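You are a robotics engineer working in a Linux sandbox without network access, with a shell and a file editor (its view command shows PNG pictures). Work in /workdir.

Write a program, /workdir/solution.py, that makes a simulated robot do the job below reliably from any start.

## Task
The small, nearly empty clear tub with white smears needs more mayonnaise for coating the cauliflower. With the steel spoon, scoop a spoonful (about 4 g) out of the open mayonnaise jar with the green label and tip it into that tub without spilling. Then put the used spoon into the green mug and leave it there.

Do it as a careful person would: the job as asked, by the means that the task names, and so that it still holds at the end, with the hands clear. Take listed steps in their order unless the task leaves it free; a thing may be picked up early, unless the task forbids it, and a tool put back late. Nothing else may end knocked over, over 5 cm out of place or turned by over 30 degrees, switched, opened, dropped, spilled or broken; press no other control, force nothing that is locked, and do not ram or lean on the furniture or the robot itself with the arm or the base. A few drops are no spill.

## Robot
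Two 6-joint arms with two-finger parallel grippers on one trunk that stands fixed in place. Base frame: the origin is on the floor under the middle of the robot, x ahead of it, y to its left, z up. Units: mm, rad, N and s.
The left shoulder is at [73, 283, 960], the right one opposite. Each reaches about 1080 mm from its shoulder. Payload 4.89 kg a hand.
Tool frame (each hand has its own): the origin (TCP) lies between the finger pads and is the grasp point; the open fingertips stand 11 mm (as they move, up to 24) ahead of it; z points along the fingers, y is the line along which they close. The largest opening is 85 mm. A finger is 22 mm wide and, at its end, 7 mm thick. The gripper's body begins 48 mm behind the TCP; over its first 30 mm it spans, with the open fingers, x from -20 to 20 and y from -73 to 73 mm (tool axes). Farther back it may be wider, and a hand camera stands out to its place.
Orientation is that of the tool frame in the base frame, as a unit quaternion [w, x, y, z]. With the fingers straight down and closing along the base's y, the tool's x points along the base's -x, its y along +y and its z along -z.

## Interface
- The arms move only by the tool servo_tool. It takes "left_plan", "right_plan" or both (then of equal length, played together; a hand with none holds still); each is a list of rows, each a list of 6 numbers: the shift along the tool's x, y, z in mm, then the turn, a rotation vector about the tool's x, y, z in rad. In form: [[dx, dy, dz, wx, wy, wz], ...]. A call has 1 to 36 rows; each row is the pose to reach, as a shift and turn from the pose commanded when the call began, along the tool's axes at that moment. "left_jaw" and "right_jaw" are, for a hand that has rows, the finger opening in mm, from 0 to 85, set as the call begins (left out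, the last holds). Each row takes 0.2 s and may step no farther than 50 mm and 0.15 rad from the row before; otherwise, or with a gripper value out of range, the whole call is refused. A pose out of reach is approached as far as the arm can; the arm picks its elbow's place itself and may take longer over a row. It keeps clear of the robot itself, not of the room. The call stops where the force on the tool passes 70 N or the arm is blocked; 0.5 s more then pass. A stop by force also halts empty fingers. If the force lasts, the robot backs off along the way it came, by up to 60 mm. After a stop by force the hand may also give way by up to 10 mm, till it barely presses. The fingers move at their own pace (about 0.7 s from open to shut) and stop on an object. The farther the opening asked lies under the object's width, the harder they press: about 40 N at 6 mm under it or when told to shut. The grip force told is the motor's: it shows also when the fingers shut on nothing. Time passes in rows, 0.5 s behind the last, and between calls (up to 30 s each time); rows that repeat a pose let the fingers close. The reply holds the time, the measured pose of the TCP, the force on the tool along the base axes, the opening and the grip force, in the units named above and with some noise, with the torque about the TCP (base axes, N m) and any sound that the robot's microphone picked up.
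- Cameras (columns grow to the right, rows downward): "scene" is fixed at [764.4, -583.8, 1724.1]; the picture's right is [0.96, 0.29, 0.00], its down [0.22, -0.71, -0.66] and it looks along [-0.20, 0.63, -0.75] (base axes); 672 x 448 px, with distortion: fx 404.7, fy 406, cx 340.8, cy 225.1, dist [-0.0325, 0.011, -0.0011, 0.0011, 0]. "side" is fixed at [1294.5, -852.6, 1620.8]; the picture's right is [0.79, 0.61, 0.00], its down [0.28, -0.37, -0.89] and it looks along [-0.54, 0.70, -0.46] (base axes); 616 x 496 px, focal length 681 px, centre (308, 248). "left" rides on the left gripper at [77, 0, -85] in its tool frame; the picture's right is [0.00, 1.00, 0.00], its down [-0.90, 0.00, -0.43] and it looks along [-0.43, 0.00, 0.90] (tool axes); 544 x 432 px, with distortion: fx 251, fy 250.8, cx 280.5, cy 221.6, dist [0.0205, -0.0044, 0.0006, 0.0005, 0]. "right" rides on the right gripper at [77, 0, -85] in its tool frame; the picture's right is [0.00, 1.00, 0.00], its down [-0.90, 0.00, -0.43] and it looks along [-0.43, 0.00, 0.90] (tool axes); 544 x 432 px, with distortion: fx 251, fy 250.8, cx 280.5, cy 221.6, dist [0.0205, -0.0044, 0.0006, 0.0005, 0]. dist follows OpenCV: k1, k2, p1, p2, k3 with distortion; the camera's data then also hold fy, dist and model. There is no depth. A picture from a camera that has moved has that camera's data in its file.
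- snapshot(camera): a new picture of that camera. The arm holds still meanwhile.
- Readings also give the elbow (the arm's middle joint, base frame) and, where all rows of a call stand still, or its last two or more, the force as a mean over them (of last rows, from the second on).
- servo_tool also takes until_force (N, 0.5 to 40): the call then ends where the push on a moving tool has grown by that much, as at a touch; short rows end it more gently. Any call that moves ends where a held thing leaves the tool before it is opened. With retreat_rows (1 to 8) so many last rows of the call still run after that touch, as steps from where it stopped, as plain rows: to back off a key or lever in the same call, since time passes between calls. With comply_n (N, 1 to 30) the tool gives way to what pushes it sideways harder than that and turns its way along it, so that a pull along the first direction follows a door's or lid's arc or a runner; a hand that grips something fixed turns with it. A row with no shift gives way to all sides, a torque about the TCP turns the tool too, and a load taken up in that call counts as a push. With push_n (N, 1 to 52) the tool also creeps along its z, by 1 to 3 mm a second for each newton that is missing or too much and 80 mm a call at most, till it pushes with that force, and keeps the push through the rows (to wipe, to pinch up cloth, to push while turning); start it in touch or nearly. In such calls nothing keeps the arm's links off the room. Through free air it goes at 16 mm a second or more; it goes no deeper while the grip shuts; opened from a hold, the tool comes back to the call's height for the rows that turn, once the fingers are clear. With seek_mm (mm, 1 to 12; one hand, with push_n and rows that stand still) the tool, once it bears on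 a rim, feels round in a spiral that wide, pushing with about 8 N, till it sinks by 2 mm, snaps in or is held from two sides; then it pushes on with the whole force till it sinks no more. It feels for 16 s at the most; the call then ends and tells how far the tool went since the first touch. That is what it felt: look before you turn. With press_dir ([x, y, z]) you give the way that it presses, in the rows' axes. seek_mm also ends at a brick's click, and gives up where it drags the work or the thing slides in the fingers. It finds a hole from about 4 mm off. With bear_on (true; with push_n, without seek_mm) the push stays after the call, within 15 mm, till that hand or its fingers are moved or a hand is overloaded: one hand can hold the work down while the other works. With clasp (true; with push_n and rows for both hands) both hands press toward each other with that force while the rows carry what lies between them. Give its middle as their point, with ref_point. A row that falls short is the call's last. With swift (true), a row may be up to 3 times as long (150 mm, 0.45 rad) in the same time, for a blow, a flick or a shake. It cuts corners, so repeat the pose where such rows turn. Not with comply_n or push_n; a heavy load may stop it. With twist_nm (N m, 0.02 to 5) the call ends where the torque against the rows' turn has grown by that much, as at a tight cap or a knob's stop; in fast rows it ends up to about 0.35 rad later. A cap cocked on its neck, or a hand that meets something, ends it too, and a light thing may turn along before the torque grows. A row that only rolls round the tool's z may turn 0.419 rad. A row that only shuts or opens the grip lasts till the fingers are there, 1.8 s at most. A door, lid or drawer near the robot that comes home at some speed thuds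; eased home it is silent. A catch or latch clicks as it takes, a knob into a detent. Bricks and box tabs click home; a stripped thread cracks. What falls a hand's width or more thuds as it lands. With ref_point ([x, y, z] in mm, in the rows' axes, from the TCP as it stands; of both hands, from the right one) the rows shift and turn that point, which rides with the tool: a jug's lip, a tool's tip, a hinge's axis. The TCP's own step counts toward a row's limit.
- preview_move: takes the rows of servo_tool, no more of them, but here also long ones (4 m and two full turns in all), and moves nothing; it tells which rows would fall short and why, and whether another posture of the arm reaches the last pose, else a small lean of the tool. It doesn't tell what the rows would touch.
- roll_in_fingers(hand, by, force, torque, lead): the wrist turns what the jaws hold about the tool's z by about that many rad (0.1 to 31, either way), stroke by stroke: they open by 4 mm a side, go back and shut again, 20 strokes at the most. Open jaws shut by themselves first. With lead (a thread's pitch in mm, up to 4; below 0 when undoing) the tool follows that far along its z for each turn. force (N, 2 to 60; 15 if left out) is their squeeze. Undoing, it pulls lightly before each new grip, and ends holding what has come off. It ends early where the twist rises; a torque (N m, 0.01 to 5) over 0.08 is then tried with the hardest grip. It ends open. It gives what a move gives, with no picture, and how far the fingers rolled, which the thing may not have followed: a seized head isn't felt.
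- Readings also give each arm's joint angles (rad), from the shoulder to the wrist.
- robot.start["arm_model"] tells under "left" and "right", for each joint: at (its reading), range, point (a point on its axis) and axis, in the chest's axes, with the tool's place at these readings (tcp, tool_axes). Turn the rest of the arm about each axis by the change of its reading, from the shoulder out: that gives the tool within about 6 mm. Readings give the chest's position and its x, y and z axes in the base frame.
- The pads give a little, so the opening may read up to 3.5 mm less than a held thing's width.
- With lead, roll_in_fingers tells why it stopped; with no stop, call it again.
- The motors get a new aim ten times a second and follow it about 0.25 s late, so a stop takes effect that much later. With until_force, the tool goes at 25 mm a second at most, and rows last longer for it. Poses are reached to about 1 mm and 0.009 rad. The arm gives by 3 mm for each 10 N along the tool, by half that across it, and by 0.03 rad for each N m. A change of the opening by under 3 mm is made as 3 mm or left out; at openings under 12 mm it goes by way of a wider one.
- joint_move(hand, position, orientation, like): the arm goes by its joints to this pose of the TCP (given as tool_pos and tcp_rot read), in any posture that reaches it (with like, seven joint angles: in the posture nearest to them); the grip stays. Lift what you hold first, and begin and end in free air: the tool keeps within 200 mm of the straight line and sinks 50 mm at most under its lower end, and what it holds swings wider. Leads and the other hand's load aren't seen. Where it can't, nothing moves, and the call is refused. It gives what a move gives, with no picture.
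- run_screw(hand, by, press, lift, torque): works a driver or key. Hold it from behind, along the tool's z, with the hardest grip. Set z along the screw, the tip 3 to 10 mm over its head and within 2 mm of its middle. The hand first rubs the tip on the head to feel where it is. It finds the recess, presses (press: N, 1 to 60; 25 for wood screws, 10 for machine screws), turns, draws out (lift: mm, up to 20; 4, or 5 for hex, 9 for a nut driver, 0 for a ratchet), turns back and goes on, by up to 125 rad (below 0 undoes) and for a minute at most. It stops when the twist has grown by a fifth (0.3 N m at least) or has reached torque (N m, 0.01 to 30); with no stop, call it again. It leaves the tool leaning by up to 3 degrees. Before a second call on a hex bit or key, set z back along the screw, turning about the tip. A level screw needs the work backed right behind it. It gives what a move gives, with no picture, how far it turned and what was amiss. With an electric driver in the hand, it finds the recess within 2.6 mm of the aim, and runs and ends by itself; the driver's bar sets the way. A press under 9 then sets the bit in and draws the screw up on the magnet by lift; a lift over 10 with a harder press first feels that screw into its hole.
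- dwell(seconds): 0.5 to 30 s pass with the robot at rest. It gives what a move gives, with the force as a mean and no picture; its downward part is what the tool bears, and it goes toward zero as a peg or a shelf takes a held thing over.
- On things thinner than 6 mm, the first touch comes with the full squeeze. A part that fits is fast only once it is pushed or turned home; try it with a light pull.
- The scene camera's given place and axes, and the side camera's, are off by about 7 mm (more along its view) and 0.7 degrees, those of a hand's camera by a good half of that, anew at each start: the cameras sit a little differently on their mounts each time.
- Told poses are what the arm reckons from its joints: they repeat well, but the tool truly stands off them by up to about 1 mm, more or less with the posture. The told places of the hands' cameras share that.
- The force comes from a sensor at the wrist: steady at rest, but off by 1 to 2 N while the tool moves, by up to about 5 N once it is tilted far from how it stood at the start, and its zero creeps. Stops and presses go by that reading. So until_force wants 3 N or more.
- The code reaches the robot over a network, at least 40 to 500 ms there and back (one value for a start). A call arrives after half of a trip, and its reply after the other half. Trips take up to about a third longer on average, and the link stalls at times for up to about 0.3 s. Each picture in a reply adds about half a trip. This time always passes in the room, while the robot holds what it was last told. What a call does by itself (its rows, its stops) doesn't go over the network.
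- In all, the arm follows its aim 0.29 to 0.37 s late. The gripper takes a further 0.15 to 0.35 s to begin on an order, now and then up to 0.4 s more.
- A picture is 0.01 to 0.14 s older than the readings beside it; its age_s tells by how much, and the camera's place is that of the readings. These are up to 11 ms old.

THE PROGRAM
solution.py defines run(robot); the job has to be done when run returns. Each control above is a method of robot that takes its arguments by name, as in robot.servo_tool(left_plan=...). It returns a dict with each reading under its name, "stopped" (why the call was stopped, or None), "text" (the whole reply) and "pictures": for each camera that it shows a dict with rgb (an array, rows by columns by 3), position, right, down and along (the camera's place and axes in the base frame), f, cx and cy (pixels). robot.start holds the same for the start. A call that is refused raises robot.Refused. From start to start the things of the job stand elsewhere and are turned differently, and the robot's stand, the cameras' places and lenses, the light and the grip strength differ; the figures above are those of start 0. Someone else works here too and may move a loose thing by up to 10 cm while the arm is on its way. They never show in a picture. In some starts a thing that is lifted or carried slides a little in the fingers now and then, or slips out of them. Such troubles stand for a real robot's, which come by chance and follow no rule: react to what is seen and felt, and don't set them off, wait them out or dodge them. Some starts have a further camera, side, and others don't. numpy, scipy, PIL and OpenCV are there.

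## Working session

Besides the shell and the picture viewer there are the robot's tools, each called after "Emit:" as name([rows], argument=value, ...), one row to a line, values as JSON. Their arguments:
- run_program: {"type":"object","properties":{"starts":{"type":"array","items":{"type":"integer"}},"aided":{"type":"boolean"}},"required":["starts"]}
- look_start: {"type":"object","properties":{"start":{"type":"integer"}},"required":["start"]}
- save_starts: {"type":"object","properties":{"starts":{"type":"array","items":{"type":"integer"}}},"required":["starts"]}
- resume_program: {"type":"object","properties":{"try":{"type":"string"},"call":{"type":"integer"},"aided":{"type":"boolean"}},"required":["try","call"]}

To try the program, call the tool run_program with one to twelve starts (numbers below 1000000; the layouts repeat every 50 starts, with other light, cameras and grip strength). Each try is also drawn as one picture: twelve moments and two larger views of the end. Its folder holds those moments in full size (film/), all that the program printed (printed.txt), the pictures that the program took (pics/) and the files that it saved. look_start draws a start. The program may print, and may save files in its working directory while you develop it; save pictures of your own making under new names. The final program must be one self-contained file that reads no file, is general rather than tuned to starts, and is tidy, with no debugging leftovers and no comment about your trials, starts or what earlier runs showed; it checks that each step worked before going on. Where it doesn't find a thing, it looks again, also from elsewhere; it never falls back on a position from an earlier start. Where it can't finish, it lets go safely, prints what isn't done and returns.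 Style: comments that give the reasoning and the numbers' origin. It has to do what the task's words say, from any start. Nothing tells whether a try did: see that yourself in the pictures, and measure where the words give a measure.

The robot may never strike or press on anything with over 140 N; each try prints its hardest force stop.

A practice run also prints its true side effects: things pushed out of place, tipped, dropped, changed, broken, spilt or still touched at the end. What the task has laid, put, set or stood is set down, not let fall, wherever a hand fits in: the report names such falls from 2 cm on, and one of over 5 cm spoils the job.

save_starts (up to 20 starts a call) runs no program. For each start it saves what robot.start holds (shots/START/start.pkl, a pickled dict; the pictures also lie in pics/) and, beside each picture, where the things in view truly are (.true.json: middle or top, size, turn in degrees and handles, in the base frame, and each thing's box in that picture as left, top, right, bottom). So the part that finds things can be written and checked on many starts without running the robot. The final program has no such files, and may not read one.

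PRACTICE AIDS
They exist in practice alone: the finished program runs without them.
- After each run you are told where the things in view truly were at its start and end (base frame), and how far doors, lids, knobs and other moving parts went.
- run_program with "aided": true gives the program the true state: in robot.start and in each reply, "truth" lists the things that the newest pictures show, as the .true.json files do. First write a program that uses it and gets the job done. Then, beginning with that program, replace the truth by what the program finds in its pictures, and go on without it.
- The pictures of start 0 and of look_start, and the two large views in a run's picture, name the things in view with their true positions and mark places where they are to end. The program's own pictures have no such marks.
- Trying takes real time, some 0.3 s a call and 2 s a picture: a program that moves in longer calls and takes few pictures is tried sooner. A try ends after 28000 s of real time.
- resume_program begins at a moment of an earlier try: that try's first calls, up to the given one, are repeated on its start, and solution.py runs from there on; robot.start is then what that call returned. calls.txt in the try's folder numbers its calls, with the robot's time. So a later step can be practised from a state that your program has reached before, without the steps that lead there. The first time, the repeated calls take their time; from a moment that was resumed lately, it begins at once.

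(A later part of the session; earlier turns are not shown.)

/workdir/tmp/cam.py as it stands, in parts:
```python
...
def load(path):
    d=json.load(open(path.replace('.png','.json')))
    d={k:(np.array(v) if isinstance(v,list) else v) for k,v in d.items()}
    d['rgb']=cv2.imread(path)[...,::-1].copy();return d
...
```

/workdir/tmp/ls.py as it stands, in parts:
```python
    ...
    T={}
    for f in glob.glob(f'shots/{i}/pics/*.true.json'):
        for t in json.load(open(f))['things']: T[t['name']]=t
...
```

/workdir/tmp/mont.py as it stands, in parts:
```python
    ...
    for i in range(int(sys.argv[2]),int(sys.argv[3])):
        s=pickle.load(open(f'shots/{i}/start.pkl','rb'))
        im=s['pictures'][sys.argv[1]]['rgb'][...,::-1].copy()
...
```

View /workdir/tmp/m.png

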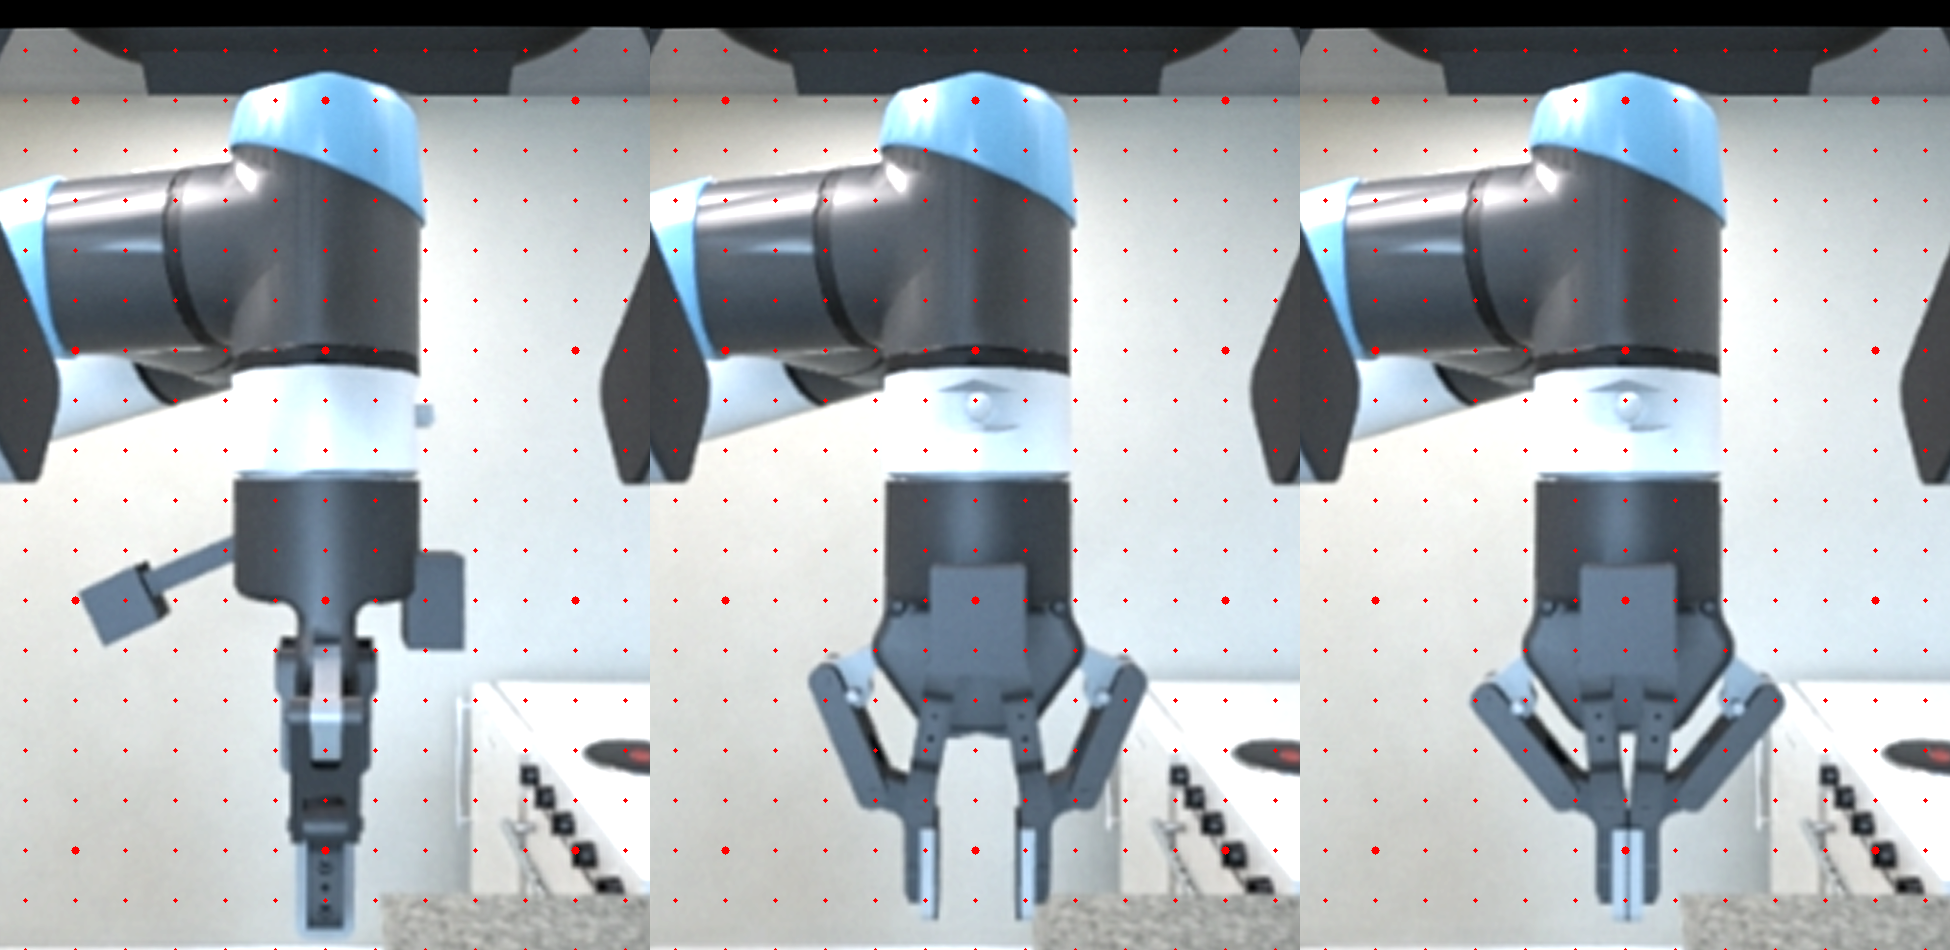

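```bash
mkdir -p /workdir/src; cd /workdir; cat > src/a_motion.py <<'E'
import itertools

import cv2
import numpy as np
from scipy import ndimage, optimize
from scipy.spatial.transform import Rotation

rad = np.radians
X, Y, UP = np.eye(3)

# Sizes of the things, in mm.
COUNTER = 900.0                      # height of the worktop
JAR_RIM, JAR_MOUTH = 1026.0, 33.0    # height and middle radius of the glass lip
MAYO_TOP, MAYO_RADIUS = 998.0, 32.0  # the mayonnaise as it shows through the mouth
TUB_RIM, TUB_FLOOR = 940.0, 903.0
MUG_RIM, MUG_RADIUS, MUG_FLOOR = 995.0, 37.5, 907.0
# Radius and top of an upright cylinder round each thing; the mug's includes its handle.
KEEP_OUT = {"jar": (42.0, JAR_RIM), "tub": (84.0, TUB_RIM), "mug": (78.0, MUG_RIM)}


class Trouble(Exception):
    """A step cannot be carried out."""


class SpoonLost(Trouble):
    """The spoon has left the fingers."""


# --------------------------------------------------------------------------- poses

def unit(v):
    return v / np.linalg.norm(v, axis=-1, keepdims=True)


def level(heading):
    """The horizontal unit vector with this heading."""
    return np.array([np.cos(heading), np.sin(heading), 0.0])


def pose(position=(0, 0, 0), yaw=0.0, pitch=0.0, roll=0.0):
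    """A 4 x 4 pose; a positive pitch takes its x axis down."""
    T = np.eye(4)
    T[:3, :3] = Rotation.from_euler("ZYX", [yaw, pitch, roll]).as_matrix()
    T[:3, 3] = position
    return T


def axes_pose(position, x, z):
    T = np.eye(4)
    T[:3] = np.column_stack([x, np.cross(z, x), z, position])
    return T


def inv(T):
    return np.linalg.inv(T)


def apply(T, points):
    return np.asarray(points, float) @ T[:3, :3].T + T[:3, 3]


def shifted(T, shift):
    """The pose moved along the base axes."""
    return pose(shift) @ T


def between(A, B, t, pivot=(0, 0, 0)):
    """The pose part way from A to B, with the pivot (tool axes) on a straight line."""
    turn = Rotation.from_matrix(A[:3, :3].T @ B[:3, :3]).as_rotvec()
    T = np.eye(4)
    T[:3, :3] = A[:3, :3] @ Rotation.from_rotvec(t * turn).as_matrix()
    T[:3, 3] = (1 - t) * apply(A, pivot) + t * apply(B, pivot) - T[:3, :3] @ pivot
    return T


def row_to(A, B):
    """B as a row of servo_tool for a call that begins at A."""
    D = inv(A) @ B
    return np.r_[D[:3, 3], Rotation.from_matrix(D[:3, :3]).as_rotvec()]


def hand_down(position, heading, lean=0.0):
    """Fingers down, the camera's side toward the heading; a lean swings the fingers that way."""
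    return pose(position, heading, -lean, np.pi)


CAMERA_AT = np.array([77.0, 0.0, -85.0])
CAMERA_ALONG = np.array([-0.4316, 0.0, 0.9021])
CAMERA_TILT = rad(25.6)


def looking_at(target, distance, heading, slant):
    """The hand pose whose camera sees the target along a heading, slanted from straight down."""
    T = hand_down((0, 0, 0), heading + np.pi, CAMERA_TILT - slant)
    return shifted(T, target - apply(T, CAMERA_AT + distance * CAMERA_ALONG))


# --------------------------------------------------------------------------- arms

# Link lengths and joint ranges as robot.start["arm_model"] gives them.
UPPER_ARM, FOREARM, WRIST_ASIDE, WRIST_LINK, WRIST_TO_TCP = 425.0, 392.0, 134.0, 100.0, 242.0
ROLL_LIMIT = 3.03
# The gripper as balls (x, y, z, radius) in tool axes, with the fingers about 30 mm apart.
HAND_BALLS = np.array(
    [[0, s * y, z, r] for s in (-1, 1) for y, z, r in
     ((20, 12, 12), (22, -6, 12), (32, -26, 18), (42, -48, 20), (50, -70, 21))]
    + [[0, 0, -z, 40] for z in (85, 120, 160, 200, 242, 275)]
    + [[82, 0, -100, 24], [55, 0, -115, 18], [-42, 0, -104, 28]], float)


class Arm:
    """One arm in its elbow-up posture, the one that servo_tool keeps."""

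    def __init__(self, robot, side):
        self.robot, self.side = robot, side
        self.mirror = 1 if side == "right" else -1
        self.base = np.add(robot.start["chest position"], robot.start["arm_model"][side]["point"][0])
        self.holding = False
        self.read(robot.start)

    def read(self, reply):
        w, x, y, z = reply[self.side + "_tcp_rot"]
        self.pose = pose(reply[self.side + "_tool_pos"])
        self.pose[:3, :3] = Rotation.from_quat([x, y, z, w]).as_matrix()
        self.opening = reply[self.side + "_opening"]
        self.force = np.array(reply[self.side + "_ft_force"])

    def heading_to(self, point):
        return np.arctan2(point[1] - self.base[1], point[0] - self.base[0])

    def wrist(self, T):
        """The wrist's centre, the axis of shoulder and elbow, and the way of the wrist's link."""
        centre = T[:3, 3] - WRIST_TO_TCP * T[:3, 2]
        aside = self.mirror * WRIST_ASIDE / max(np.hypot(*(centre - self.base)[:2]), WRIST_ASIDE)
        across = level(self.heading_to(centre) - np.arcsin(aside) + np.pi / 2)
        return centre, across, unit(np.cross(T[:3, 2], across))

    def roll(self, T):
        """The last joint's angle at this pose, about the tool's z."""
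        link = self.wrist(T)[2]
        return np.arctan2(link @ T[:3, 1], -link @ T[:3, 0])

    def balls(self, T):
        """The arm at this pose as balls (x, y, z, radius), or None where it is out of reach."""
        centre, across, link = self.wrist(T)
        aside = self.mirror * WRIST_ASIDE * across
        corner = centre - WRIST_LINK * link
        span = corner - aside - self.base
        length = np.linalg.norm(span)
        # Stay off the stretched elbow, the wrist's singular pose and the last joint's ends.
        if not 230 < length < UPPER_ARM + FOREARM - 8:
            return None
        if abs(T[:3, 2] @ across) > 0.95 or abs(self.roll(T)) > ROLL_LIMIT:
            return None
        along = (length ** 2 + UPPER_ARM ** 2 - FOREARM ** 2) / (2 * length)
        elbow = (self.base + along * span / length
                 + np.sqrt(UPPER_ARM ** 2 - along ** 2) * np.cross(span / length, across))
        links = ((self.base + aside, elbow + aside, 9, 58), (elbow + aside, elbow, 4, 64),
                 (elbow, corner - aside, 10, 45), (corner - 1.15 * aside, corner, 5, 45),
                 (corner - 25 * link, centre, 4, 43))
        return np.vstack([np.c_[np.linspace(a, b, n), np.full(n, r)] for a, b, n, r in links]
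                         + [np.c_[apply(T, HAND_BALLS[:, :3]), HAND_BALLS[:, 3]]])

    def line(self, start, goal, pivot=(0, 0, 0)):
        """A function of 0..1 along the straight way between two poses.

        Where the shortest turn would run the last joint into its end, the hand rolls the
        long way round.
        """
        rolls = [self.roll(between(start, goal, t, pivot)) for t in np.linspace(0, 1, 13)]
        if np.abs(rolls).max() < ROLL_LIMIT and np.abs(np.diff(rolls)).max() < np.pi:
            return lambda t: between(start, goal, t, pivot)
        first, last = start @ pose(yaw=-rolls[0]), goal @ pose(yaw=-rolls[-1])

        def unwinding(t):
            T = between(first, last, t)
            return T @ pose(yaw=(1 - t) * rolls[0] + t * rolls[-1] - self.roll(T))
        return unwinding

    def move(self, *goals, step=40.0, pivot=(0, 0, 0), **options):
        """Go through the poses, step mm a row at most. Gives why the move was stopped, or None."""
        poses, start = [], self.pose
        for goal in goals:
            way = self.line(start, goal, pivot)
            marks = [way(t) for t in np.linspace(0, 1, 9)]
            parts = np.array([row_to(a, b) for a, b in zip(marks, marks[1:])])
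            # A turn of 1 rad counts like 330 mm, as in the limits of a row.
            size = 8 * max(np.linalg.norm(parts[:, :3], axis=1).max(),
                           min(330, 5.5 * step + 110) * np.linalg.norm(parts[:, 3:], axis=1).max())
            count = max(1, int(np.ceil(size / step)))
            poses += [way(k / count) for k in range(1, count + 1)]
            start = goal
        for k in range(0, len(poses), 36):
            stopped = self.play([row_to(self.pose, T).tolist() for T in poses[k:k + 36]], **options)
            if stopped:
                return stopped
        return None

    def play(self, rows, jaw=None, **options):
        options[self.side + "_plan"] = rows
        if jaw is not None:
            options[self.side + "_jaw"] = float(jaw)
        reply = self.robot.servo_tool(**options)
        self.read(reply)
        # The handle is 2 mm thick at the least; empty fingers read 0.
        if self.holding and (self.opening < 0.6 or "left the tool" in (reply["stopped"] or "")):
            self.holding = False
            raise SpoonLost("the spoon slipped out of the %s hand" % self.side)
        return reply["stopped"]

    def go(self, *goals, **options):
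        """A move through free air: any stop is a fault."""
        stopped = self.move(*goals, **options)
        if stopped:
            raise Trouble(stopped)

    def set_jaw(self, opening):
        self.play([[0.0] * 6] * 5, jaw=opening)
E
cat > tmp/t.py <<'E'
import pickle
exec(open('src/a_motion.py').read())
class Rb: pass
rb=Rb();rb.start=pickle.load(open('shots/0/start.pkl','rb'))
L=Arm(rb,'left');R=Arm(rb,'right')
for A in (L,R):
    print(A.roll(A.pose)*A.mirror,rb.start[A.side+'_joint angles'],A.balls(A.pose)[13],rb.start[A.side+'_elbow'])
for A,p,q,j,e in [(L,[518.4,149.7,1199.4],[0.126,0.869,-0.361,0.315],2.559,[-55.0,422.1,1369.0]),(R,[521.6,66.2,1219.7],[0.459,-0.334,0.802,0.19],-0.136,[73,-403.9,1384.9])]:
    A.read({A.side+'_tcp_rot':q,A.side+'_tool_pos':p,A.side+'_opening':0,A.side+'_ft_force':[0,0,0]})
    print(A.roll(A.pose)*A.mirror,j,A.balls(A.pose)[13],e)
print(hand_down((0,0,0),np.pi),hand_down((0,0,0),0,.5),looking_at(np.zeros(3),200,0,0.))
E
python3 tmp/t.py
```

```text
-0.0932924005733881 [-0.094, -0.192, 0.0, 1.417, 1.225, 1.571, -0.094] [ -20.69289943  412.55004939 1377.10097582   45.        ] [-20.1, 405.1, 1377.0]
0.5356694532450126 [0.536, -0.077, 0.0, 1.471, 1.393, 1.571, 0.536] [  31.53518511 -436.79552562 1383.60897504   45.        ] [27.9, -431.1, 1384.0]
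2.558639585828965 2.559 [ -54.30697028  429.29628507 1369.13629468   45.        ] [-55.0, 422.1, 1369.0]
-0.1358785753581594 -0.136 [  76.66975383 -410.18211338 1384.46175285   45.        ] [73, -403.9, 1384.9]
[[-1.00000000e+00  1.22464680e-16  1.49975978e-32  0.00000000e+00]
 [ 1.22464680e-16  1.00000000e+00  1.22464680e-16  0.00000000e+00]
 [ 0.00000000e+00  1.22464680e-16 -1.00000000e+00  0.00000000e+00]
 [ 0.00000000e+00  0.00000000e+00  0.00000000e+00  1.00000000e+00]] [[ 8.77582562e-01 -5.87126951e-17  4.79425539e-01  0.00000000e+00]
 [ 6.16297582e-33 -1.00000000e+00 -1.22464680e-16  0.00000000e+00]
 [ 4.79425539e-01  1.07472868e-16 -8.77582562e-01  0.00000000e+00]
 [ 0.00000000e+00  0.00000000e+00  0.00000000e+00  1.00000000e+00]] [[-9.01832526e-01  1.75379923e-16 -4.32085749e-01  3.28245430e+01]
 [ 1.10442632e-16  1.00000000e+00  1.75379923e-16 -1.57054269e-14]
 [ 4.32085749e-01  1.10442632e-16 -9.01832526e-01  9.00798988e+01]
 [ 0.00000000e+00  0.00000000e+00  0.00000000e+00  1.00000000e+00]]
```

```bash
cd /workdir; cat > src/b_spoon.py <<'E'


# --------------------------------------------------------------------------- the spoon

# The spoon's own axes: the origin is on the worktop under its middle as it lies bowl up,
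# x runs to the tip. Along x: the height of its edge and half its width.
SPOON_X = [-94.5, -93, -90, -80, -70, -60, -50, -40, -30, -20, -10, 0, 10, 20, 27, 32, 35,
           40, 45, 50, 55, 60, 65, 70, 75, 80, 85, 90, 93, 94.5]
SPOON_Z = [2, 1.9, 1.6, 1, 1.3, 2.3, 3.6, 5.5, 7.6, 9.8, 12, 13.8, 15.5, 16.6, 16.5, 15, 14.3,
           13.7, 13.2, 13, 13, 13, 13, 13, 13, 13, 13, 13, 13, 13]
SPOON_HALF = [0, 3, 5, 6, 5.9, 5.7, 5.3, 5, 4.6, 4.1, 3.6, 3.1, 2.8, 3, 3.3, 4.5, 8.5,
              12.8, 16, 18, 19.2, 19.5, 19.2, 18.3, 16.6, 14.2, 11, 7, 3.5, 0]
BOWL = np.array([63.0, 0.0, 13.0])   # the middle of the bowl's rim
TIP = np.array([94.5, 0.0, 13.0])
BOWL_HALF_LENGTH, BOWL_DEPTH = 31.5, 13.0


def spoon_point(x, across):
    """Points of the spoon's surface; across runs from -1 to 1 over its width."""
    hollow = np.clip(1 - ((x - BOWL[0]) / BOWL_HALF_LENGTH) ** 2, 0, 1) * (1 - across ** 2)
    return np.stack(np.broadcast_arrays(
        x, across * np.interp(x, SPOON_X, SPOON_HALF),
        np.interp(x, SPOON_X, SPOON_Z) - BOWL_DEPTH * hollow ** 0.75), axis=-1)


SPOON_BODY = spoon_point(np.linspace(-94.5, 94.5, 96)[:, None], np.linspace(-1, 1, 7)).reshape(-1, 3)
SPOON_BALLS = np.array([[x, 0, 8, 10] for x in range(-85, 40, 20)] + [[50, 0, 12, 19], [76, 0, 12, 19]], float)


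def spoon_with(point, place, heading, pitch, roll=0.0):
    """The spoon's pose that has one of its points at a place."""
    return pose(place, heading, pitch, roll) @ pose(-point)


def centring_offset(pitch, height):
    """How far ahead of the jar's axis the bowl must be for the spoon to stay farthest from the glass."""
    body = apply(spoon_with(BOWL, (0, 0, min(height, -5)), 0, pitch), SPOON_BODY)
    body = body[body[:, 2] < 3]
    offsets = np.arange(-15, 20, 0.25)
    return offsets[np.hypot(body[:, 0] + offsets[:, None], body[:, 1]).max(axis=1).argmin()]
E
cat > src/d_task.py <<'E'


# --------------------------------------------------------------------------- the job

PICK_X = -5.0       # the handle is 13 mm off the worktop here, and the spoon nearly balances
HOLD_X = -78.0      # the second hand's pads cover the flat end of the handle
PICK_JAW, TAKE_JAW = 28.0, 40.0
FINGERTIP = 24.0    # how far the nearly shut fingers stand ahead of the TCP


def gap(a, b):
    """The least distance between two sets of balls."""
    return (np.linalg.norm(a[:, None, :3] - b[None, :, :3], axis=2) - a[:, None, 3] - b[None, :, 3]).min()


def hold_pose(side):
    """The spoon in the hand that works it: in line with the fingers, the pads on its faces.

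    The pads then carry the load by shape, not by friction. side says where the camera is.
    """
    tool = axes_pose((0, 0, 0), side * Y, X)
    return inv(pose((HOLD_X, 0, 0.9), pitch=rad(-2.5)) @ tool)


class Job:
    def __init__(self, robot):
        self.robot = robot
        self.left, self.right = Arm(robot, "left"), Arm(robot, "right")
        self.eyes = Eyes(robot)
        self.places = {}     # where the jar, the tub and the mug stand, on the worktop
        self.edge = 480.0    # x of the worktop's front edge, on the safe side till it is seen
        self.grip = None     # the spoon's pose in the hand that holds it

    # ----------------------------------------------------------------- keeping clear

    def other(self, arm):
        return self.left if arm is self.right else self.right

    def room_gap(self, balls, counter=True):
        """How far these balls stay from the worktop and the things on it."""
        gaps = [np.inf]
        if counter:
            beyond = np.c_[self.edge - balls[:, 0], balls[:, 2] - COUNTER]
            gaps.append((np.linalg.norm(np.maximum(beyond, 0), axis=1) - balls[:, 3]).min())
        for name, place in self.places.items():
            radius, top = KEEP_OUT[name]
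            beyond = np.c_[np.hypot(*(balls[:, :2] - place[:2]).T) - radius, balls[:, 2] - top]
            gaps.append((np.linalg.norm(np.maximum(beyond, 0), axis=1) - balls[:, 3]).min())
        return min(gaps)

    def clearance(self, arm, poses, others=(), counter=True):
        """The least gap of an arm at these poses from the room and from the other arm's poses."""
        rest = [self.other(arm).balls(T, strict=False) for T in others]
        least = np.inf
        for T in poses:
            balls = arm.balls(T)
            if balls is None:
                return -np.inf
            least = min([least, self.room_gap(balls, counter)] + [gap(balls, b) for b in rest])
        return least

    def rest_pose(self, arm):
        return hand_down((520, -430 * arm.mirror, 1250), np.pi)

    def travel(self, arm, goal, step=40.0, **options):
        """Go to a pose by the plainest way that clears everything."""
        start, other = arm.pose, self.other(arm)

        def margin(stops):
            least = np.inf
            for a, b in zip([start] + stops, stops):
                way = arm.line(a, b)
                for T in map(way, np.linspace(0.1, 1, 10)):
                    balls = arm.balls(T, strict=False)
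                    if balls is None:
                        return -np.inf
                    if arm.holding:
                        balls = np.vstack([balls, np.c_[apply(T @ self.grip, SPOON_BALLS[:, :3]), SPOON_BALLS[:, 3]]])
                    least = min(least, self.room_gap(balls), gap(balls, other.balls(other.pose, strict=False)))
            return least

        def raised(T, height):
            return shifted(T, max(0, height - T[2, 3]) * UP)
        ways = [[goal]]
        for height in (1070, 1120, 1200):
            ways += [[raised(start, height), goal], [raised(goal, height), goal],
                     [raised(start, height), raised(goal, height), goal]]
        ways += [[self.rest_pose(arm), goal], [raised(start, 1150), self.rest_pose(arm), raised(goal, 1150), goal]]
        best, best_margin = None, 0.0
        for stops in ways:
            found = margin(stops)
            if found > best_margin + 2:
                best, best_margin = stops, found
            if found > 15:
                break
        if best is None:
            raise Trouble("no clear way for the %s arm" % arm.side)
        arm.go(*best, step=step, **options)

    def viewpoint(self, arm, target, distance, others, slant=rad(30), heading=None):
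        """A clear pose from which the arm's camera sees the target, as near to the wish as can be."""
        wish = arm.heading_to(target) if heading is None else heading
        choices = sorted(itertools.product(rad([0, -20, 20, -40, 40, -60, 60, -90, 90]),
                                           rad([0, 10, -10, 20, 30]), (0, 40, 90)),
                         key=lambda c: abs(c[0]) + 2.5 * abs(c[1]) + c[2] / 60)
        for turn, more_slant, farther in choices:
            T = looking_at(target, distance + farther, wish + turn, slant + more_slant)
            if self.clearance(arm, [T], others) > 25:
                return T
        return None

    def spoon_pose(self, arm):
        return arm.pose @ self.grip

    def hand_for(self, spoon):
        return spoon @ inv(self.grip)

    # ----------------------------------------------------------------- finding things

    def survey(self):
        """Both hands look along their halves of the worktop, turned a little each time."""
        for arm in (self.right, self.left):
            for k, y in enumerate((110, 260, 410, 560) if arm is self.left else (-10, -150, -290, -430)):
                if k == 0 and arm is self.right:
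                    self.travel(self.left, self.rest_pose(self.left))
                self.travel(arm, hand_down((660, y, 1185), np.pi + rad(25) * (-1) ** k * arm.mirror), jaw=85)
                self.eyes.look(arm.side, "survey")
        self.places, self.edge = self.eyes.layout()

    # ----------------------------------------------------------------- picking up

    def pick_pose(self, arm, spoon):
        """Fingers astride the handle with their tips on the worktop, and the hand clear of the rest."""
        place = apply(spoon, spoon_point(PICK_X, 0.0)) * (1, 1, 0) + COUNTER * UP
        heading = np.arctan2(spoon[1, 0], spoon[0, 0])
        choices = sorted(itertools.product((0, np.pi), rad([0, -15, 15, -30, 30]), rad([0, -8, 8, -16, 16])),
                         key=lambda c: 0.1 * c[0] + abs(c[1]) + 3 * abs(c[2]))
        best, best_gap = None, 0.0
        for turn, lean, sway in choices:
            T = pose(yaw=heading, roll=sway) @ hand_down((0, 0, 0), turn, lean)
            corners = apply(T, [[x, y, FINGERTIP] for x in (-11, 11) for y in (-21, 21)])
            T = shifted(T, place - apply(T, (0, 0, FINGERTIP - 8)) * (1, 1, 0) - corners[:, 2].min() * UP)
            found = self.clearance(arm, [shifted(T, h * UP) for h in (0, 40, 80, 130)], counter=False)
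            if found > best_gap + 3:
                best, best_gap = T, found
            if found > 15:
                break
        if best is None:
            raise Trouble("the %s hand cannot get at the spoon" % arm.side)
        return best

    def pick_up(self, arm):
        spoon = self.eyes.find_spoon(self, arm)
        for _ in range(6):
            low = self.pick_pose(arm, spoon)
            self.travel(arm, shifted(low, 130 * UP), jaw=PICK_JAW)
            self.eyes.look(arm.side, "pick130")
            arm.go(shifted(low, 75 * UP))
            self.eyes.look(arm.side, "pick75")
            arm.go(shifted(low, 24 * UP), step=25)
            seen = self.eyes.spoon_near(self, arm, spoon)
            moved = np.linalg.norm(seen[:3, 3] - spoon[:3, 3])
            spoon = seen
            if moved < 3:
                break
            arm.go(shifted(low, 130 * UP))
        arm.go(shifted(low, 8 * UP), step=10)
        arm.move(shifted(low, -4 * UP), step=3, until_force=4)
        arm.go(shifted(arm.pose, 3.5 * UP))
        arm.set_jaw(0)
        print("pick opening", arm.opening, arm.pose[2, 3] - low[2, 3])
        if not 3 < arm.opening < 13:
            raise Trouble("no spoon between the fingers")
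        self.grip = inv(arm.pose) @ spoon
        self.grip[1, 3] = 0
        arm.holding = True
        arm.go(shifted(arm.pose, 25 * UP), step=10)
        self.eyes.look(arm.side, "lifted")

    # ----------------------------------------------------------------- handing over

    def meeting(self):
        """Where the left hand shows the spoon: over free worktop, handle toward the right hand."""
        left, right = self.left, self.right
        here = self.spoon_pose(left)[:3, 3]
        choices = []
        for y, z, turn, pitch in itertools.product(range(450, -200, -50), (1030, 1070, 1120, 1170),
                                                   rad([10, 30, -10]), rad([30, 20, 40])):
            place = np.array([self.edge + 130, y, z])
            free = min(np.hypot(*(place - p)[:2]) - KEEP_OUT[name][0] for name, p in self.places.items())
            cost = (z - 1030) + 1.5 * max(0, 130 - free) + 0.1 * abs(y - here[1]) + 40 * abs(turn - rad(10)) + 60 * abs(pitch - rad(30))
            choices.append((cost, place, right.heading_to(place) + turn, pitch))
        for _, place, heading, pitch in sorted(choices, key=lambda c: c[0]):
            spoon = pose(place, heading, pitch)
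            giver, taker = self.hand_for(spoon), spoon @ inv(hold_pose(-1))
            takes = [taker, taker @ pose((0, 0, -60)), self.side_view(spoon)]
            gives = [giver, giver @ pose((0, 0, -70))]
            if (self.clearance(right, takes) > 25 and self.clearance(left, gives) > 25
                    and self.clearance(right, takes, [giver]) > 2
                    and self.room_gap(np.c_[apply(spoon, SPOON_BALLS[:, :3]), SPOON_BALLS[:, 3]]) > 25):
                return spoon
        raise Trouble("no place where both hands reach the spoon")

    @staticmethod
    def side_view(spoon):
        """The right hand's pose whose camera sees the spoon's profile."""
        swung = spoon @ pose((-10, 0, 8), yaw=rad(35)) @ axes_pose((0, 0, 0), -Y, X)
        return swung @ pose(-CAMERA_AT - 215 * CAMERA_ALONG)

    def hand_over(self):
        left, right = self.left, self.right
        spoon = self.meeting()
        print("meeting", spoon[:3, 3], np.degrees(Rotation.from_matrix(spoon[:3, :3]).as_euler("ZYX")))
        self.travel(left, self.hand_for(spoon), step=25)
        self.travel(right, self.side_view(spoon), jaw=TAKE_JAW)
        spoon = self.eyes.spoon_shown(self)
        taker = spoon @ inv(hold_pose(-1))
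        right.go(taker @ pose((0, 0, -60)))
        self.eyes.look("right", "pretake")
        right.go(taker, step=15)
        right.set_jaw(0)
        print("take opening", right.opening, right.force, left.force)
        if not 0.6 < right.opening < 6:
            raise Trouble("the right hand missed the handle")
        left.holding = False
        left.set_jaw(PICK_JAW)
        self.grip, right.holding = hold_pose(-1), True
        left.go(left.pose @ pose((0, 0, -70)), step=20)
        self.eyes.look("left", "given")

    # ----------------------------------------------------------------- scooping

    def working_heading(self, place, poses_for):
        """The spoon's heading at which the right arm best clears everything through these poses."""
        best, best_gap = None, 0.0
        for turn in rad([0, -15, 15, -30, 30, -45, 45]):
            heading = self.right.heading_to(place) + turn
            found = self.clearance(self.right, [self.hand_for(S) for S in poses_for(heading)])
            if found > best_gap + 3:
                best, best_gap = heading, found
            if found > 25:
                break
        if best is None:
            raise Trouble("out of the right arm's reach")
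        return best

    def in_jar(self, heading, pitch, height):
        place = self.places["jar"] + (JAR_RIM - COUNTER + height) * UP
        return spoon_with(BOWL, place + centring_offset(rad(pitch), height) * level(heading), heading, rad(pitch))

    def scoop(self):
        left, right = self.left, self.right
        stroke = [(15, 45), (58, 40), (58, -46), (48, -36), (40, -27), (33, -18), (28, -8), (24, 2), (15, 14), (12, 30)]
        heading = self.working_heading(self.places["jar"], lambda h: [self.in_jar(h, *s) for s in stroke])
        hands = [self.hand_for(self.in_jar(heading, *s)) for s in stroke]
        self.travel(left, self.rest_pose(left), jaw=85)
        self.travel(right, hands[0], step=25)
        target = self.places["jar"] + (JAR_RIM - COUNTER + 30) * UP
        view = self.viewpoint(left, target, 190, hands, heading=left.heading_to(target) - rad(40))
        self.travel(left, view)
        for k in range(3):
            before = self.places["jar"]
            self.eyes.update(self, "jar")
            hands = [self.hand_for(self.in_jar(heading, *s)) for s in stroke]
            pivot = apply(self.grip, BOWL)
            right.go(hands[1], pivot=pivot, step=25)
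            self.eyes.update(self, "jar")
            if np.linalg.norm(self.places["jar"] - before) < 3:
                break
        print("HOVER")
        right.go(hands[2], step=8)
        right.go(*hands[3:], step=6, pivot=pivot)
        self.robot.dwell(seconds=1.5)
        self.eyes.look("left", "loaded")
        self.eyes.look("right", "loaded")

    def over_tub(self, heading, pitch, height):
        return spoon_with(TIP, self.places["tub"] + height * UP + 5 * level(heading), heading, rad(pitch))

    def tip_out(self):
        left, right = self.left, self.right
        path = [(12, 160), (15, 95), (45, 45), (80, 28)]
        heading = self.working_heading(self.places["tub"], lambda h: [self.over_tub(h, *s) for s in path[:1] + path[2:]])
        self.travel(left, self.rest_pose(left))
        pivot = apply(self.grip, TIP)
        right.go(self.hand_for(self.over_tub(heading, *path[0])), step=15, pivot=pivot)
        self.eyes.update(self, "tub")
        right.go(self.hand_for(self.over_tub(heading, 35, 60)), step=15, pivot=pivot)
        self.eyes.update(self, "tub")
        right.go(*[self.hand_for(self.over_tub(heading, *s)) for s in path[2:]], step=10, pivot=pivot)
        self.robot.dwell(seconds=2)
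        self.eyes.look("right", "tipped")
        show = self.hand_for(self.over_tub(heading, 20, 130))
        right.go(self.hand_for(self.over_tub(heading, 45, 60)), show, step=20, pivot=pivot)
        target = apply(self.spoon_pose(right), BOWL)
        self.travel(left, self.viewpoint(left, target, 190, [show], heading=left.heading_to(target) - rad(20)))
        self.eyes.look("left", "emptied")
        self.eyes.look("right", "emptied")
        self.travel(left, self.rest_pose(left))

    def in_mug(self, heading, pitch, height, ahead):
        return spoon_with(TIP, self.places["mug"] + height * UP + ahead * level(heading), heading, rad(pitch))

    def put_in_mug(self):
        right = self.right
        path = [(72, 120, 5), (72, 60, 10), (70, 20, 18)]
        heading = self.working_heading(self.places["mug"], lambda h: [self.in_mug(h, *s) for s in path])
        self.travel(right, self.hand_for(self.in_mug(heading, 45, 140, 5)), step=25)
        self.eyes.update(self, "mug")
        pivot = apply(self.grip, TIP)
        right.go(self.hand_for(self.in_mug(heading, *path[0])), step=25, pivot=pivot)
        self.eyes.update(self, "mug")
        right.go(*[self.hand_for(self.in_mug(heading, *s)) for s in path], step=15, pivot=pivot)
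        print(right.move(self.hand_for(self.in_mug(heading, 70, -5, 18)), step=3, until_force=3))
        tip = apply(self.spoon_pose(right), TIP)
        print("tip", tip - self.places["mug"])
        right.go(self.hand_for(self.in_mug(heading, 62, tip[2] - COUNTER + 2, 18)), step=6, pivot=pivot)
        self.eyes.look("right", "mugheld")
        right.holding = False
        right.set_jaw(TAKE_JAW)
        self.eyes.look("right", "mugfree")
        right.go(right.pose @ pose((0, 0, -60)), step=15)
        self.eyes.look("right", "mugdone")
        self.travel(right, self.rest_pose(right))


def run(robot):
    job = Job(robot)
    job.survey()
    job.pick_up(job.left)
    job.hand_over()
    job.scoop()
    job.tip_out()
    job.put_in_mug()
E
cat > src/c_truth.py <<'E'

import pickle
NAMES={'jar':'vegan mayonnaise jar','tub':'mayonnaise tub','mug':'mug','spoon':'spoon'}
class Eyes:
    def __init__(s,robot):
        s.robot=robot;s.T={};s.n=0;s.note(robot.start)
        s.job=None
    def note(s,r):
        for t in r.get('truth',[]): s.T[t['name']]=t
    def look(s,side,tag):
        r=s.robot.snapshot(camera=side);s.note(r);s.n+=1
        if not getattr(s.robot,'mock',0):
            import gc
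            job=[o for o in gc.get_objects() if isinstance(o,Job)][0]
            pickle.dump(dict(pic=r['pictures'][side],side=side,tag=tag,truth={t['name']:t for t in r.get('truth',[])},known=dict(s.T),left=job.left.pose,right=job.right.pose,grip=job.grip,hold=(job.left.holding,job.right.holding)),open('v%02d_%s_%s.pkl'%(s.n,tag,side),'wb'))
            t=s.T['spoon'];print(s.n,tag,t['centre'],t['yaw'],t['tilt'],t['handles'],end=' ')
            for a in (job.left,job.right):
                if a.holding:
                    S=job.spoon_pose(a);print('err',np.round(inv(S)[:3,:3]@(t['centre']-apply(S,(0,0,9))),1),np.round(np.degrees(np.arccos(S[2,2]))-t['tilt'],1),np.round(np.degrees(np.arctan2(S[1,0],S[0,0]))-t['yaw'],1),a.opening,end='')
            print()
    def place(s,n):
        t=s.T[NAMES[n]];c=np.array(t['centre'],float);c[2]=900
        if n=='mug': c-=18.5*level(rad(t['yaw']))
        return c
    def layout(s):
        P={n:s.place(n) for n in ('jar','tub','mug')}
        return P,np.mean([p[0] for p in P.values()])-120
    def lying(s):
        t=s.T['spoon'];return pose(np.r_[t['centre'][:2],900],rad(t['yaw']))
    def find_spoon(s,job,arm):
        for k in (-1,1):
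            c=s.lying()[:3,3]
            job.travel(arm,job.viewpoint(arm,c,240,[job.other(arm).pose],slant=rad(15),heading=k*rad(45)));s.look(arm.side,'close')
        return s.lying()
    def spoon_near(s,job,arm,spoon):
        s.look(arm.side,'pick24');return s.lying()
    def spoon_shown(s,job):
        s.look('left','shown');s.look('right','shown');return job.spoon_pose(job.left)
    def update(s,job,n):
        if n=='jar': s.look('left',n)
        s.look('right',n);job.places[n]=s.place(n)
E
python3 - <<'E'
s=open('/workdir/src/a_motion.py').read()
s=s.replace('''    def balls(self, T):
        """The arm at this pose as balls (x, y, z, radius), or None where it is out of reach."""''','''    def balls(self, T, strict=True):
        """The arm at this pose as balls (x, y, z, radius); if strict, None where it is out of reach."""''')
s=s.replace('''        if not 230 < length < UPPER_ARM + FOREARM - 8:
            return None
        if abs(T[:3, 2] @ across) > 0.95 or abs(self.roll(T)) > ROLL_LIMIT:
            return None
''','''        if strict and not (230 < length < UPPER_ARM + FOREARM - 8 and abs(T[:3, 2] @ across) < 0.95
                           and abs(self.roll(T)) < ROLL_LIMIT):
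            return None
''').replace("np.sqrt(UPPER_ARM ** 2 - along ** 2)","np.sqrt(max(0, UPPER_ARM ** 2 - along ** 2))")
open('/workdir/src/a_motion.py','w').write(s)
s=open('/workdir/src/d_task.py').read()
s=s.replace("""                    balls = arm.balls(T, strict=False)
                    if balls is None:""","""                    balls = arm.balls(T)
                    if balls is None:""")
open('/workdir/src/d_task.py','w').write(s)
E
cat > mock.py <<'E'
import pickle,json,glob,sys,io,contextlib,traceback,time
exec(''.join(open('src/'+f).read() for f in ['a_motion.py','b_spoon.py','c_truth.py','d_task.py']))
class Mock:
    mock=1
    def __init__(s,i,rng,jit):
        s.start=pickle.load(open(f'shots/{i}/start.pkl','rb'))
        T={}
        for f in glob.glob(f'shots/{i}/pics/*.true.json'):
            for t in json.load(open(f))['things']: T[t['name']]=t
        if jit:
            T['spoon']['yaw']=rng.uniform(-180,180)
            n=rng.choice(list(NAMES.values()))
            for k in range(100):
                a=rng.uniform(0,7);c=np.array(T[n]['centre'])+rng.uniform(50,100)*level(a)
                if all(np.linalg.norm((c-T[m]['centre'])[:2])>(max(T[m]['size'][:2])+max(T[n]['size'][:2]))/2 for m in NAMES.values() if m!=n) and abs(c[0]-np.mean([T[m]['centre'][0] for m in NAMES.values()]))<120:
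                    T[n]['centre']=list(c);break
        s.start['truth']=list(T.values());s.r=dict(s.start)
        s.arms={h:Arm(s,h) for h in ('left','right')};s.rows=0;s.bad=[];s.mingap=1e9
    def snapshot(s,camera): return s.r
    def dwell(s,seconds): return s.r
    def servo_tool(s,**k):
        for h,A in s.arms.items():
            if h+'_plan' in k:
                prev=np.zeros(6);pT=A.pose
                O=s.arms['left' if h=='right' else 'right']
                for row in k[h+'_plan']:
                    row=np.array(row);D=pose(row[:3]);D[:3,:3]=Rotation.from_rotvec(row[3:]).as_matrix();T=A.pose@D
                    st=row_to(pT,T)
                    assert np.linalg.norm(st[:3])<50 and np.linalg.norm(st[3:])<0.15,st
                    if A.balls(T) is None or abs(A.roll(T)-A.roll(pT))>1: s.bad.append((h,T[:3,3].round(),traceback.extract_stack()[2].name))
                    s.mingap=min(s.mingap,gap(A.balls(T,False),O.balls(O.pose,False)))
                    pT=T;s.rows+=1
                s.rows+=3
                A.pose=T;s.r[h+'_tool_pos']=list(T[:3,3]);x,y,z,w=Rotation.from_matrix(T[:3,:3]).as_quat();s.r[h+'_tcp_rot']=[w,x,y,z]
                if h+'_jaw' in k: s.r[h+'_opening']=max(k[h+'_jaw'],7 if h=='left' else 2)
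        return s.r
rng=np.random.default_rng(int(sys.argv[1]))
for i in range(40):
    m=Mock(i,rng,int(sys.argv[1]));o=io.StringIO();t=time.time()
    try:
        with contextlib.redirect_stdout(o): run(m)
        e=''
    except Exception as x: e=repr(x)+str([f.name+':%d'%f.lineno for f in traceback.extract_tb(x.__traceback__)[2:]])
    print(i,'%.0fs cpu %.1f gap %.0f'%(m.rows*.2,time.time()-t,m.mingap),e,m.bad[:1],[l for l in o.getvalue().split('\n') if 'meeting' in l][:1])
E
python3 mock.py 0
```

```text
0 123s cpu 0.7 gap 25  [] ['meeting [ 719.61569956  400.         1030.        ] [61.18306157 30.          0.        ]']
1 116s cpu 0.7 gap 36  [] ['meeting [ 700.34048999  400.         1030.        ] [62.02134426 30.          0.        ]']
2 35s cpu 0.6 gap 258 Trouble('no place where both hands reach the spoon')['hand_over:510', 'meeting:500'] [] []
3 115s cpu 0.7 gap 27  [] ['meeting [ 704.71810427  400.         1030.        ] [61.83088698 30.          0.        ]']
4 115s cpu 0.7 gap 28  [] ['meeting [ 668.86370782  400.         1030.        ] [63.40665607 30.          0.        ]']
5 117s cpu 0.7 gap 36  [] ['meeting [ 669.54093324  300.         1030.        ] [59.74855001 30.          0.        ]']
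6 112s cpu 0.7 gap 27  [] ['meeting [ 733.6556048  350.        1030.       ] [58.82542718 30.          0.        ]']
7 115s cpu 0.7 gap 27  [] ['meeting [ 673.76349825  450.         1030.        ] [44.79668188 40.          0.        ]']
8 115s cpu 0.6 gap 25  [] ['meeting [ 699.15821546  350.         1030.        ] [ 6.03091679e+01  3.00000000e+01 -6.36110936e-15]']
9 39s cpu 0.6 gap 213 Trouble('no place where both hands reach the spoon')['hand_over:510', 'meeting:500'] [] []
10 117s cpu 0.7 gap 26  [] ['meeting [ 667.6011688  400.        1030.       ] [ 6.34690872e+01  3.00000000e+01 -6.36110936e-15]']
11 113s cpu 0.7 gap 35  [] ['meeting [ 716.76349825  400.         1070.        ] [6.13034209e+01 2.00000000e+01 6.36110936e-15]']
12 115s cpu 0.7 gap 28  [] ['meeting [ 722.1150229  350.        1030.       ] [59.31178223 30.          0.        ]']
13 114s cpu 0.7 gap 35  [] ['meeting [ 748.4915488  350.        1070.       ] [58.19084051 30.          0.        ]']
14 114s cpu 0.7 gap 35  [] ['meeting [ 699.86711498  400.         1030.        ] [ 6.20418984e+01  3.00000000e+01 -6.36110936e-15]']
15 116s cpu 0.7 gap 35  [] ['meeting [ 742.37679074  300.         1030.        ] [56.54493787 30.          0.        ]']
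16 120s cpu 0.7 gap 26  [] ['meeting [ 699.9565426  350.        1030.       ] [60.2776683 30.         0.       ]']
17 118s cpu 0.8 gap 25  [] ['meeting [ 707.01059494  450.         1030.        ] [ 4.33579346e+01  3.00000000e+01 -3.18055468e-15]']
18 119s cpu 0.7 gap 29  [] ['meeting [ 637.69382515  450.         1030.        ] [ 6.64152076e+01  3.00000000e+01 -6.36110936e-15]']
19 113s cpu 0.7 gap 31  [] ['meeting [ 614.19704115  400.         1030.        ] [6.59520005e+01 3.00000000e+01 6.36110936e-15]']
20 124s cpu 0.7 gap 35  [] ['meeting [ 712.5459654  350.        1030.       ] [5.97273205e+01 3.00000000e+01 6.36110936e-15]']
21 40s cpu 0.7 gap 316 Trouble('no place where both hands reach the spoon')['hand_over:510', 'meeting:500'] [] []
22 118s cpu 0.7 gap 33  [] ['meeting [ 763.70865761  350.         1030.        ] [57.57592971 30.          0.        ]']
23 115s cpu 0.7 gap 26  [] ['meeting [ 707.38719817  400.         1030.        ] [ 6.17090286e+01  3.00000000e+01 -6.36110936e-15]']
24 112s cpu 0.7 gap 36  [] ['meeting [ 720.29719026  400.         1030.        ] [61.16098856 30.          0.        ]']
25 117s cpu 0.7 gap 36  [] ['meeting [ 711.22571016  300.         1030.        ] [ 5.78717014e+01  3.00000000e+01 -6.36110936e-15]']
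26 115s cpu 0.7 gap 28  [] ['meeting [ 633.9565426  400.        1030.       ] [65.01001777 30.          0.        ]']
27 122s cpu 0.8 gap 28  [] ['meeting [ 643.62096932  450.         1030.        ] [ 6.61527454e+01  3.00000000e+01 -6.36110936e-15]']
28 115s cpu 0.7 gap 36  [] ['meeting [ 746.71236401  350.         1070.        ] [5.82718795e+01 3.00000000e+01 6.36110936e-15]']
29 35s cpu 0.6 gap 290 Trouble('no place where both hands reach the spoon')['hand_over:510', 'meeting:500'] [] []
30 114s cpu 0.7 gap 26  [] ['meeting [ 706.83239412  400.         1030.        ] [61.72612097 30.          0.        ]']
31 116s cpu 0.8 gap 28  [] ['meeting [ 688.02325934  400.         1030.        ] [62.54333844 30.          0.        ]']
32 120s cpu 0.7 gap 30  [] ['meeting [ 674.97472595  400.         1030.        ] [63.14017764 30.          0.        ]']
33 123s cpu 0.8 gap 29  [] ['meeting [ 686.01034068  350.         1030.        ] [6.08860689e+01 3.00000000e+01 6.36110936e-15]']
34 122s cpu 0.8 gap 35  [] ['meeting [ 771.55164376  350.         1070.        ] [5.72588866e+01 2.00000000e+01 3.18055468e-15]']
35 111s cpu 0.7 gap 34  [] ['meeting [ 747.87589662  350.         1070.        ] [ 5.82241406e+01  3.00000000e+01 -6.36110936e-15]']
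36 121s cpu 0.7 gap 36  [] ['meeting [ 767.33333333  350.         1030.        ] [57.43266737 30.          0.        ]']
37 115s cpu 0.8 gap 26  [] ['meeting [ 672.62467572  450.         1030.        ] [4.48405814e+01 4.00000000e+01 6.36110936e-15]']
38 116s cpu 0.7 gap 35  [] ['meeting [ 741.47393369  450.         1030.        ] [41.93467516 20.          0.        ]']
39 117s cpu 0.7 gap 35  [] ['meeting [ 731.95547402  450.         1030.        ] [ 4.23147191e+01  2.00000000e+01 -6.36110936e-15]']
```

```bash
cd /workdir; python3 - <<'E'
s=open('src/d_task.py').read()
s=s.replace('''        for y, z, turn, pitch in itertools.product(range(450, -200, -50), (1030, 1070, 1120, 1170),
                                                   rad([10, 30, -10]), rad([30, 20, 40])):
            place = np.array([self.edge + 130, y, z])''','''        for x, y, z, turn, pitch in itertools.product((130, 90, 50), range(450, -200, -50), (1030, 1070, 1120, 1170),
                                                      rad([10, 30, -10]), rad([30, 20, 40])):
            place = np.array([self.edge + x, y, z])''').replace("cost = (z - 1030) +","cost = (z - 1030) + (130 - x) +")
open('src/d_task.py','w').write(s)
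E
python3 mock.py 0 | grep -c Trouble; python3 mock.py 1 | grep 'Trouble\|Error\|array'; cat src/a_motion.py src/b_spoon.py src/c_truth.py src/d_task.py > solution.py
```

```text
0
```

Emit:
run_program(starts=[10,0], aided=true)

```text
start 10: the program ran to its end; ended at 143 s after 91 calls; force stops 0; side effects: none; picture: runs/011_start10/film.png
truly, at the start (base frame, mm): spoon middle [638.0, 428.0, 909.0], turned -83.0 degrees; vegan mayonnaise jar middle [665.0, 159.0, 963.0], turned 26.0 degrees; mayonnaise tub middle [670.0, -18.0, 920.0], turned 17.0 degrees; mug middle [628.0, -212.0, 947.0], turned 122.0 degrees
truly, at the end (base frame, mm): spoon middle [615.0, -241.0, 983.0], turned 28.0 degrees; vegan mayonnaise jar middle [665.0, 159.0, 963.0], turned 26.0 degrees; mayonnaise tub middle [670.0, -18.0, 920.0], turned 17.0 degrees; mug middle [628.0, -212.0, 947.0], turned 122.0 degrees
truly, parts that move: kitchen scale tare button slides from 0 (shut) to 2 (open) mm: -0 at the start, -0 to -0 on the way, -0 at the end; top left drawer unit drawer slides from 0 (shut) to 475 (open) mm: 0 at the start, 0 to 0 on the way, 0 at the end; second left drawer unit drawer slides from 0 (shut) to 475 (open) mm: 0 at the start, 0 to 0 on the way, 0 at the end; cooker oven dial turns from 0 (shut) to 260 (open) degrees: 0 at the start, 0 to 0 on the way, 0 at the end; third left drawer unit drawer slides from 0 (shut) to 475 (open) mm: 0 at the start, 0 to 0 on the way, 0 at the end
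pick opening 8.1 3.1000000000000227
meeting [ 667.6011688  400.        1030.       ] [ 6.34690872e+01  3.00000000e+01 -6.36110936e-15]
take opening 3.6 [0.5 1.8 3.7] [ 0.5 -0.8 -1. ]
HOVER
stopped in row 6 (right hand): the force on the tool changed by as much as was asked; the commanded pose now lies on the row's line, as far along as the tool got
tip [17.18084121  4.99150071  9.46454421]

start 0: the program ran to its end; ended at 146 s after 91 calls; force stops 0; side effects: none; picture: runs/011_start0/film.png
truly, at the start (base frame, mm): spoon middle [715.0, 528.0, 909.0], turned 10.0 degrees; vegan mayonnaise jar middle [673.0, 177.0, 963.0], turned -27.0 degrees; mayonnaise tub middle [704.0, -28.0, 920.0], turned 104.0 degrees; mug middle [769.0, -249.0, 947.0], turned 22.0 degrees
truly, at the end (base frame, mm): spoon middle [718.0, -264.0, 990.0], turned 13.0 degrees; vegan mayonnaise jar middle [673.0, 177.0, 963.0], turned -27.0 degrees; mayonnaise tub middle [704.0, -28.0, 920.0], turned 104.0 degrees; mug middle [769.0, -249.0, 947.0], turned 22.0 degrees
truly, parts that move: kitchen scale tare button slides from 0 (shut) to 2 (open) mm: -0 at the start, -0 to -0 on the way, -0 at the end; top left drawer unit drawer slides from 0 (shut) to 475 (open) mm: 0 at the start, 0 to 0 on the way, 0 at the end; second left drawer unit drawer slides from 0 (shut) to 475 (open) mm: 0 at the start, 0 to 0 on the way, 0 at the end; cooker oven dial turns from 0 (shut) to 260 (open) degrees: 0 at the start, 0 to 0 on the way, 0 at the end
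pick opening 8.0 2.7000000000000455
meeting [ 719.61569956  400.         1030.        ] [61.18306157 30.          0.        ]
take opening 3.6 [1.1 0.  5.2] [ 1.   0.8 -0.3]
HOVER
stopped in row 6 (right hand): the force on the tool changed by as much as was asked; the commanded pose now lies on the row's line, as far along as the tool got
tip [17.86332739  4.92401193  9.45011305]
```

```bash
cd /workdir; for d in $(ls -d runs/* | tail -2); do echo $d; cat $d/printed.txt | cut -c1-200; done
```

```text
runs/011_start0
pick opening 8.0 2.7000000000000455
meeting [ 719.61569956  400.         1030.        ] [61.18306157 30.          0.        ]
take opening 3.6 [1.1 0.  5.2] [ 1.   0.8 -0.3]
HOVER
stopped in row 6 (right hand): the force on the tool changed by as much as was asked; the commanded pose now lies on the row's line, as far along as the tool got
tip [17.86332739  4.92401193  9.45011305]
runs/011_start10
pick opening 8.1 3.1000000000000227
meeting [ 667.6011688  400.        1030.       ] [ 6.34690872e+01  3.00000000e+01 -6.36110936e-15]
take opening 3.6 [0.5 1.8 3.7] [ 0.5 -0.8 -1. ]
HOVER
stopped in row 6 (right hand): the force on the tool changed by as much as was asked; the commanded pose now lies on the row's line, as far along as the tool got
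tip [17.18084121  4.99150071  9.46454421]
```

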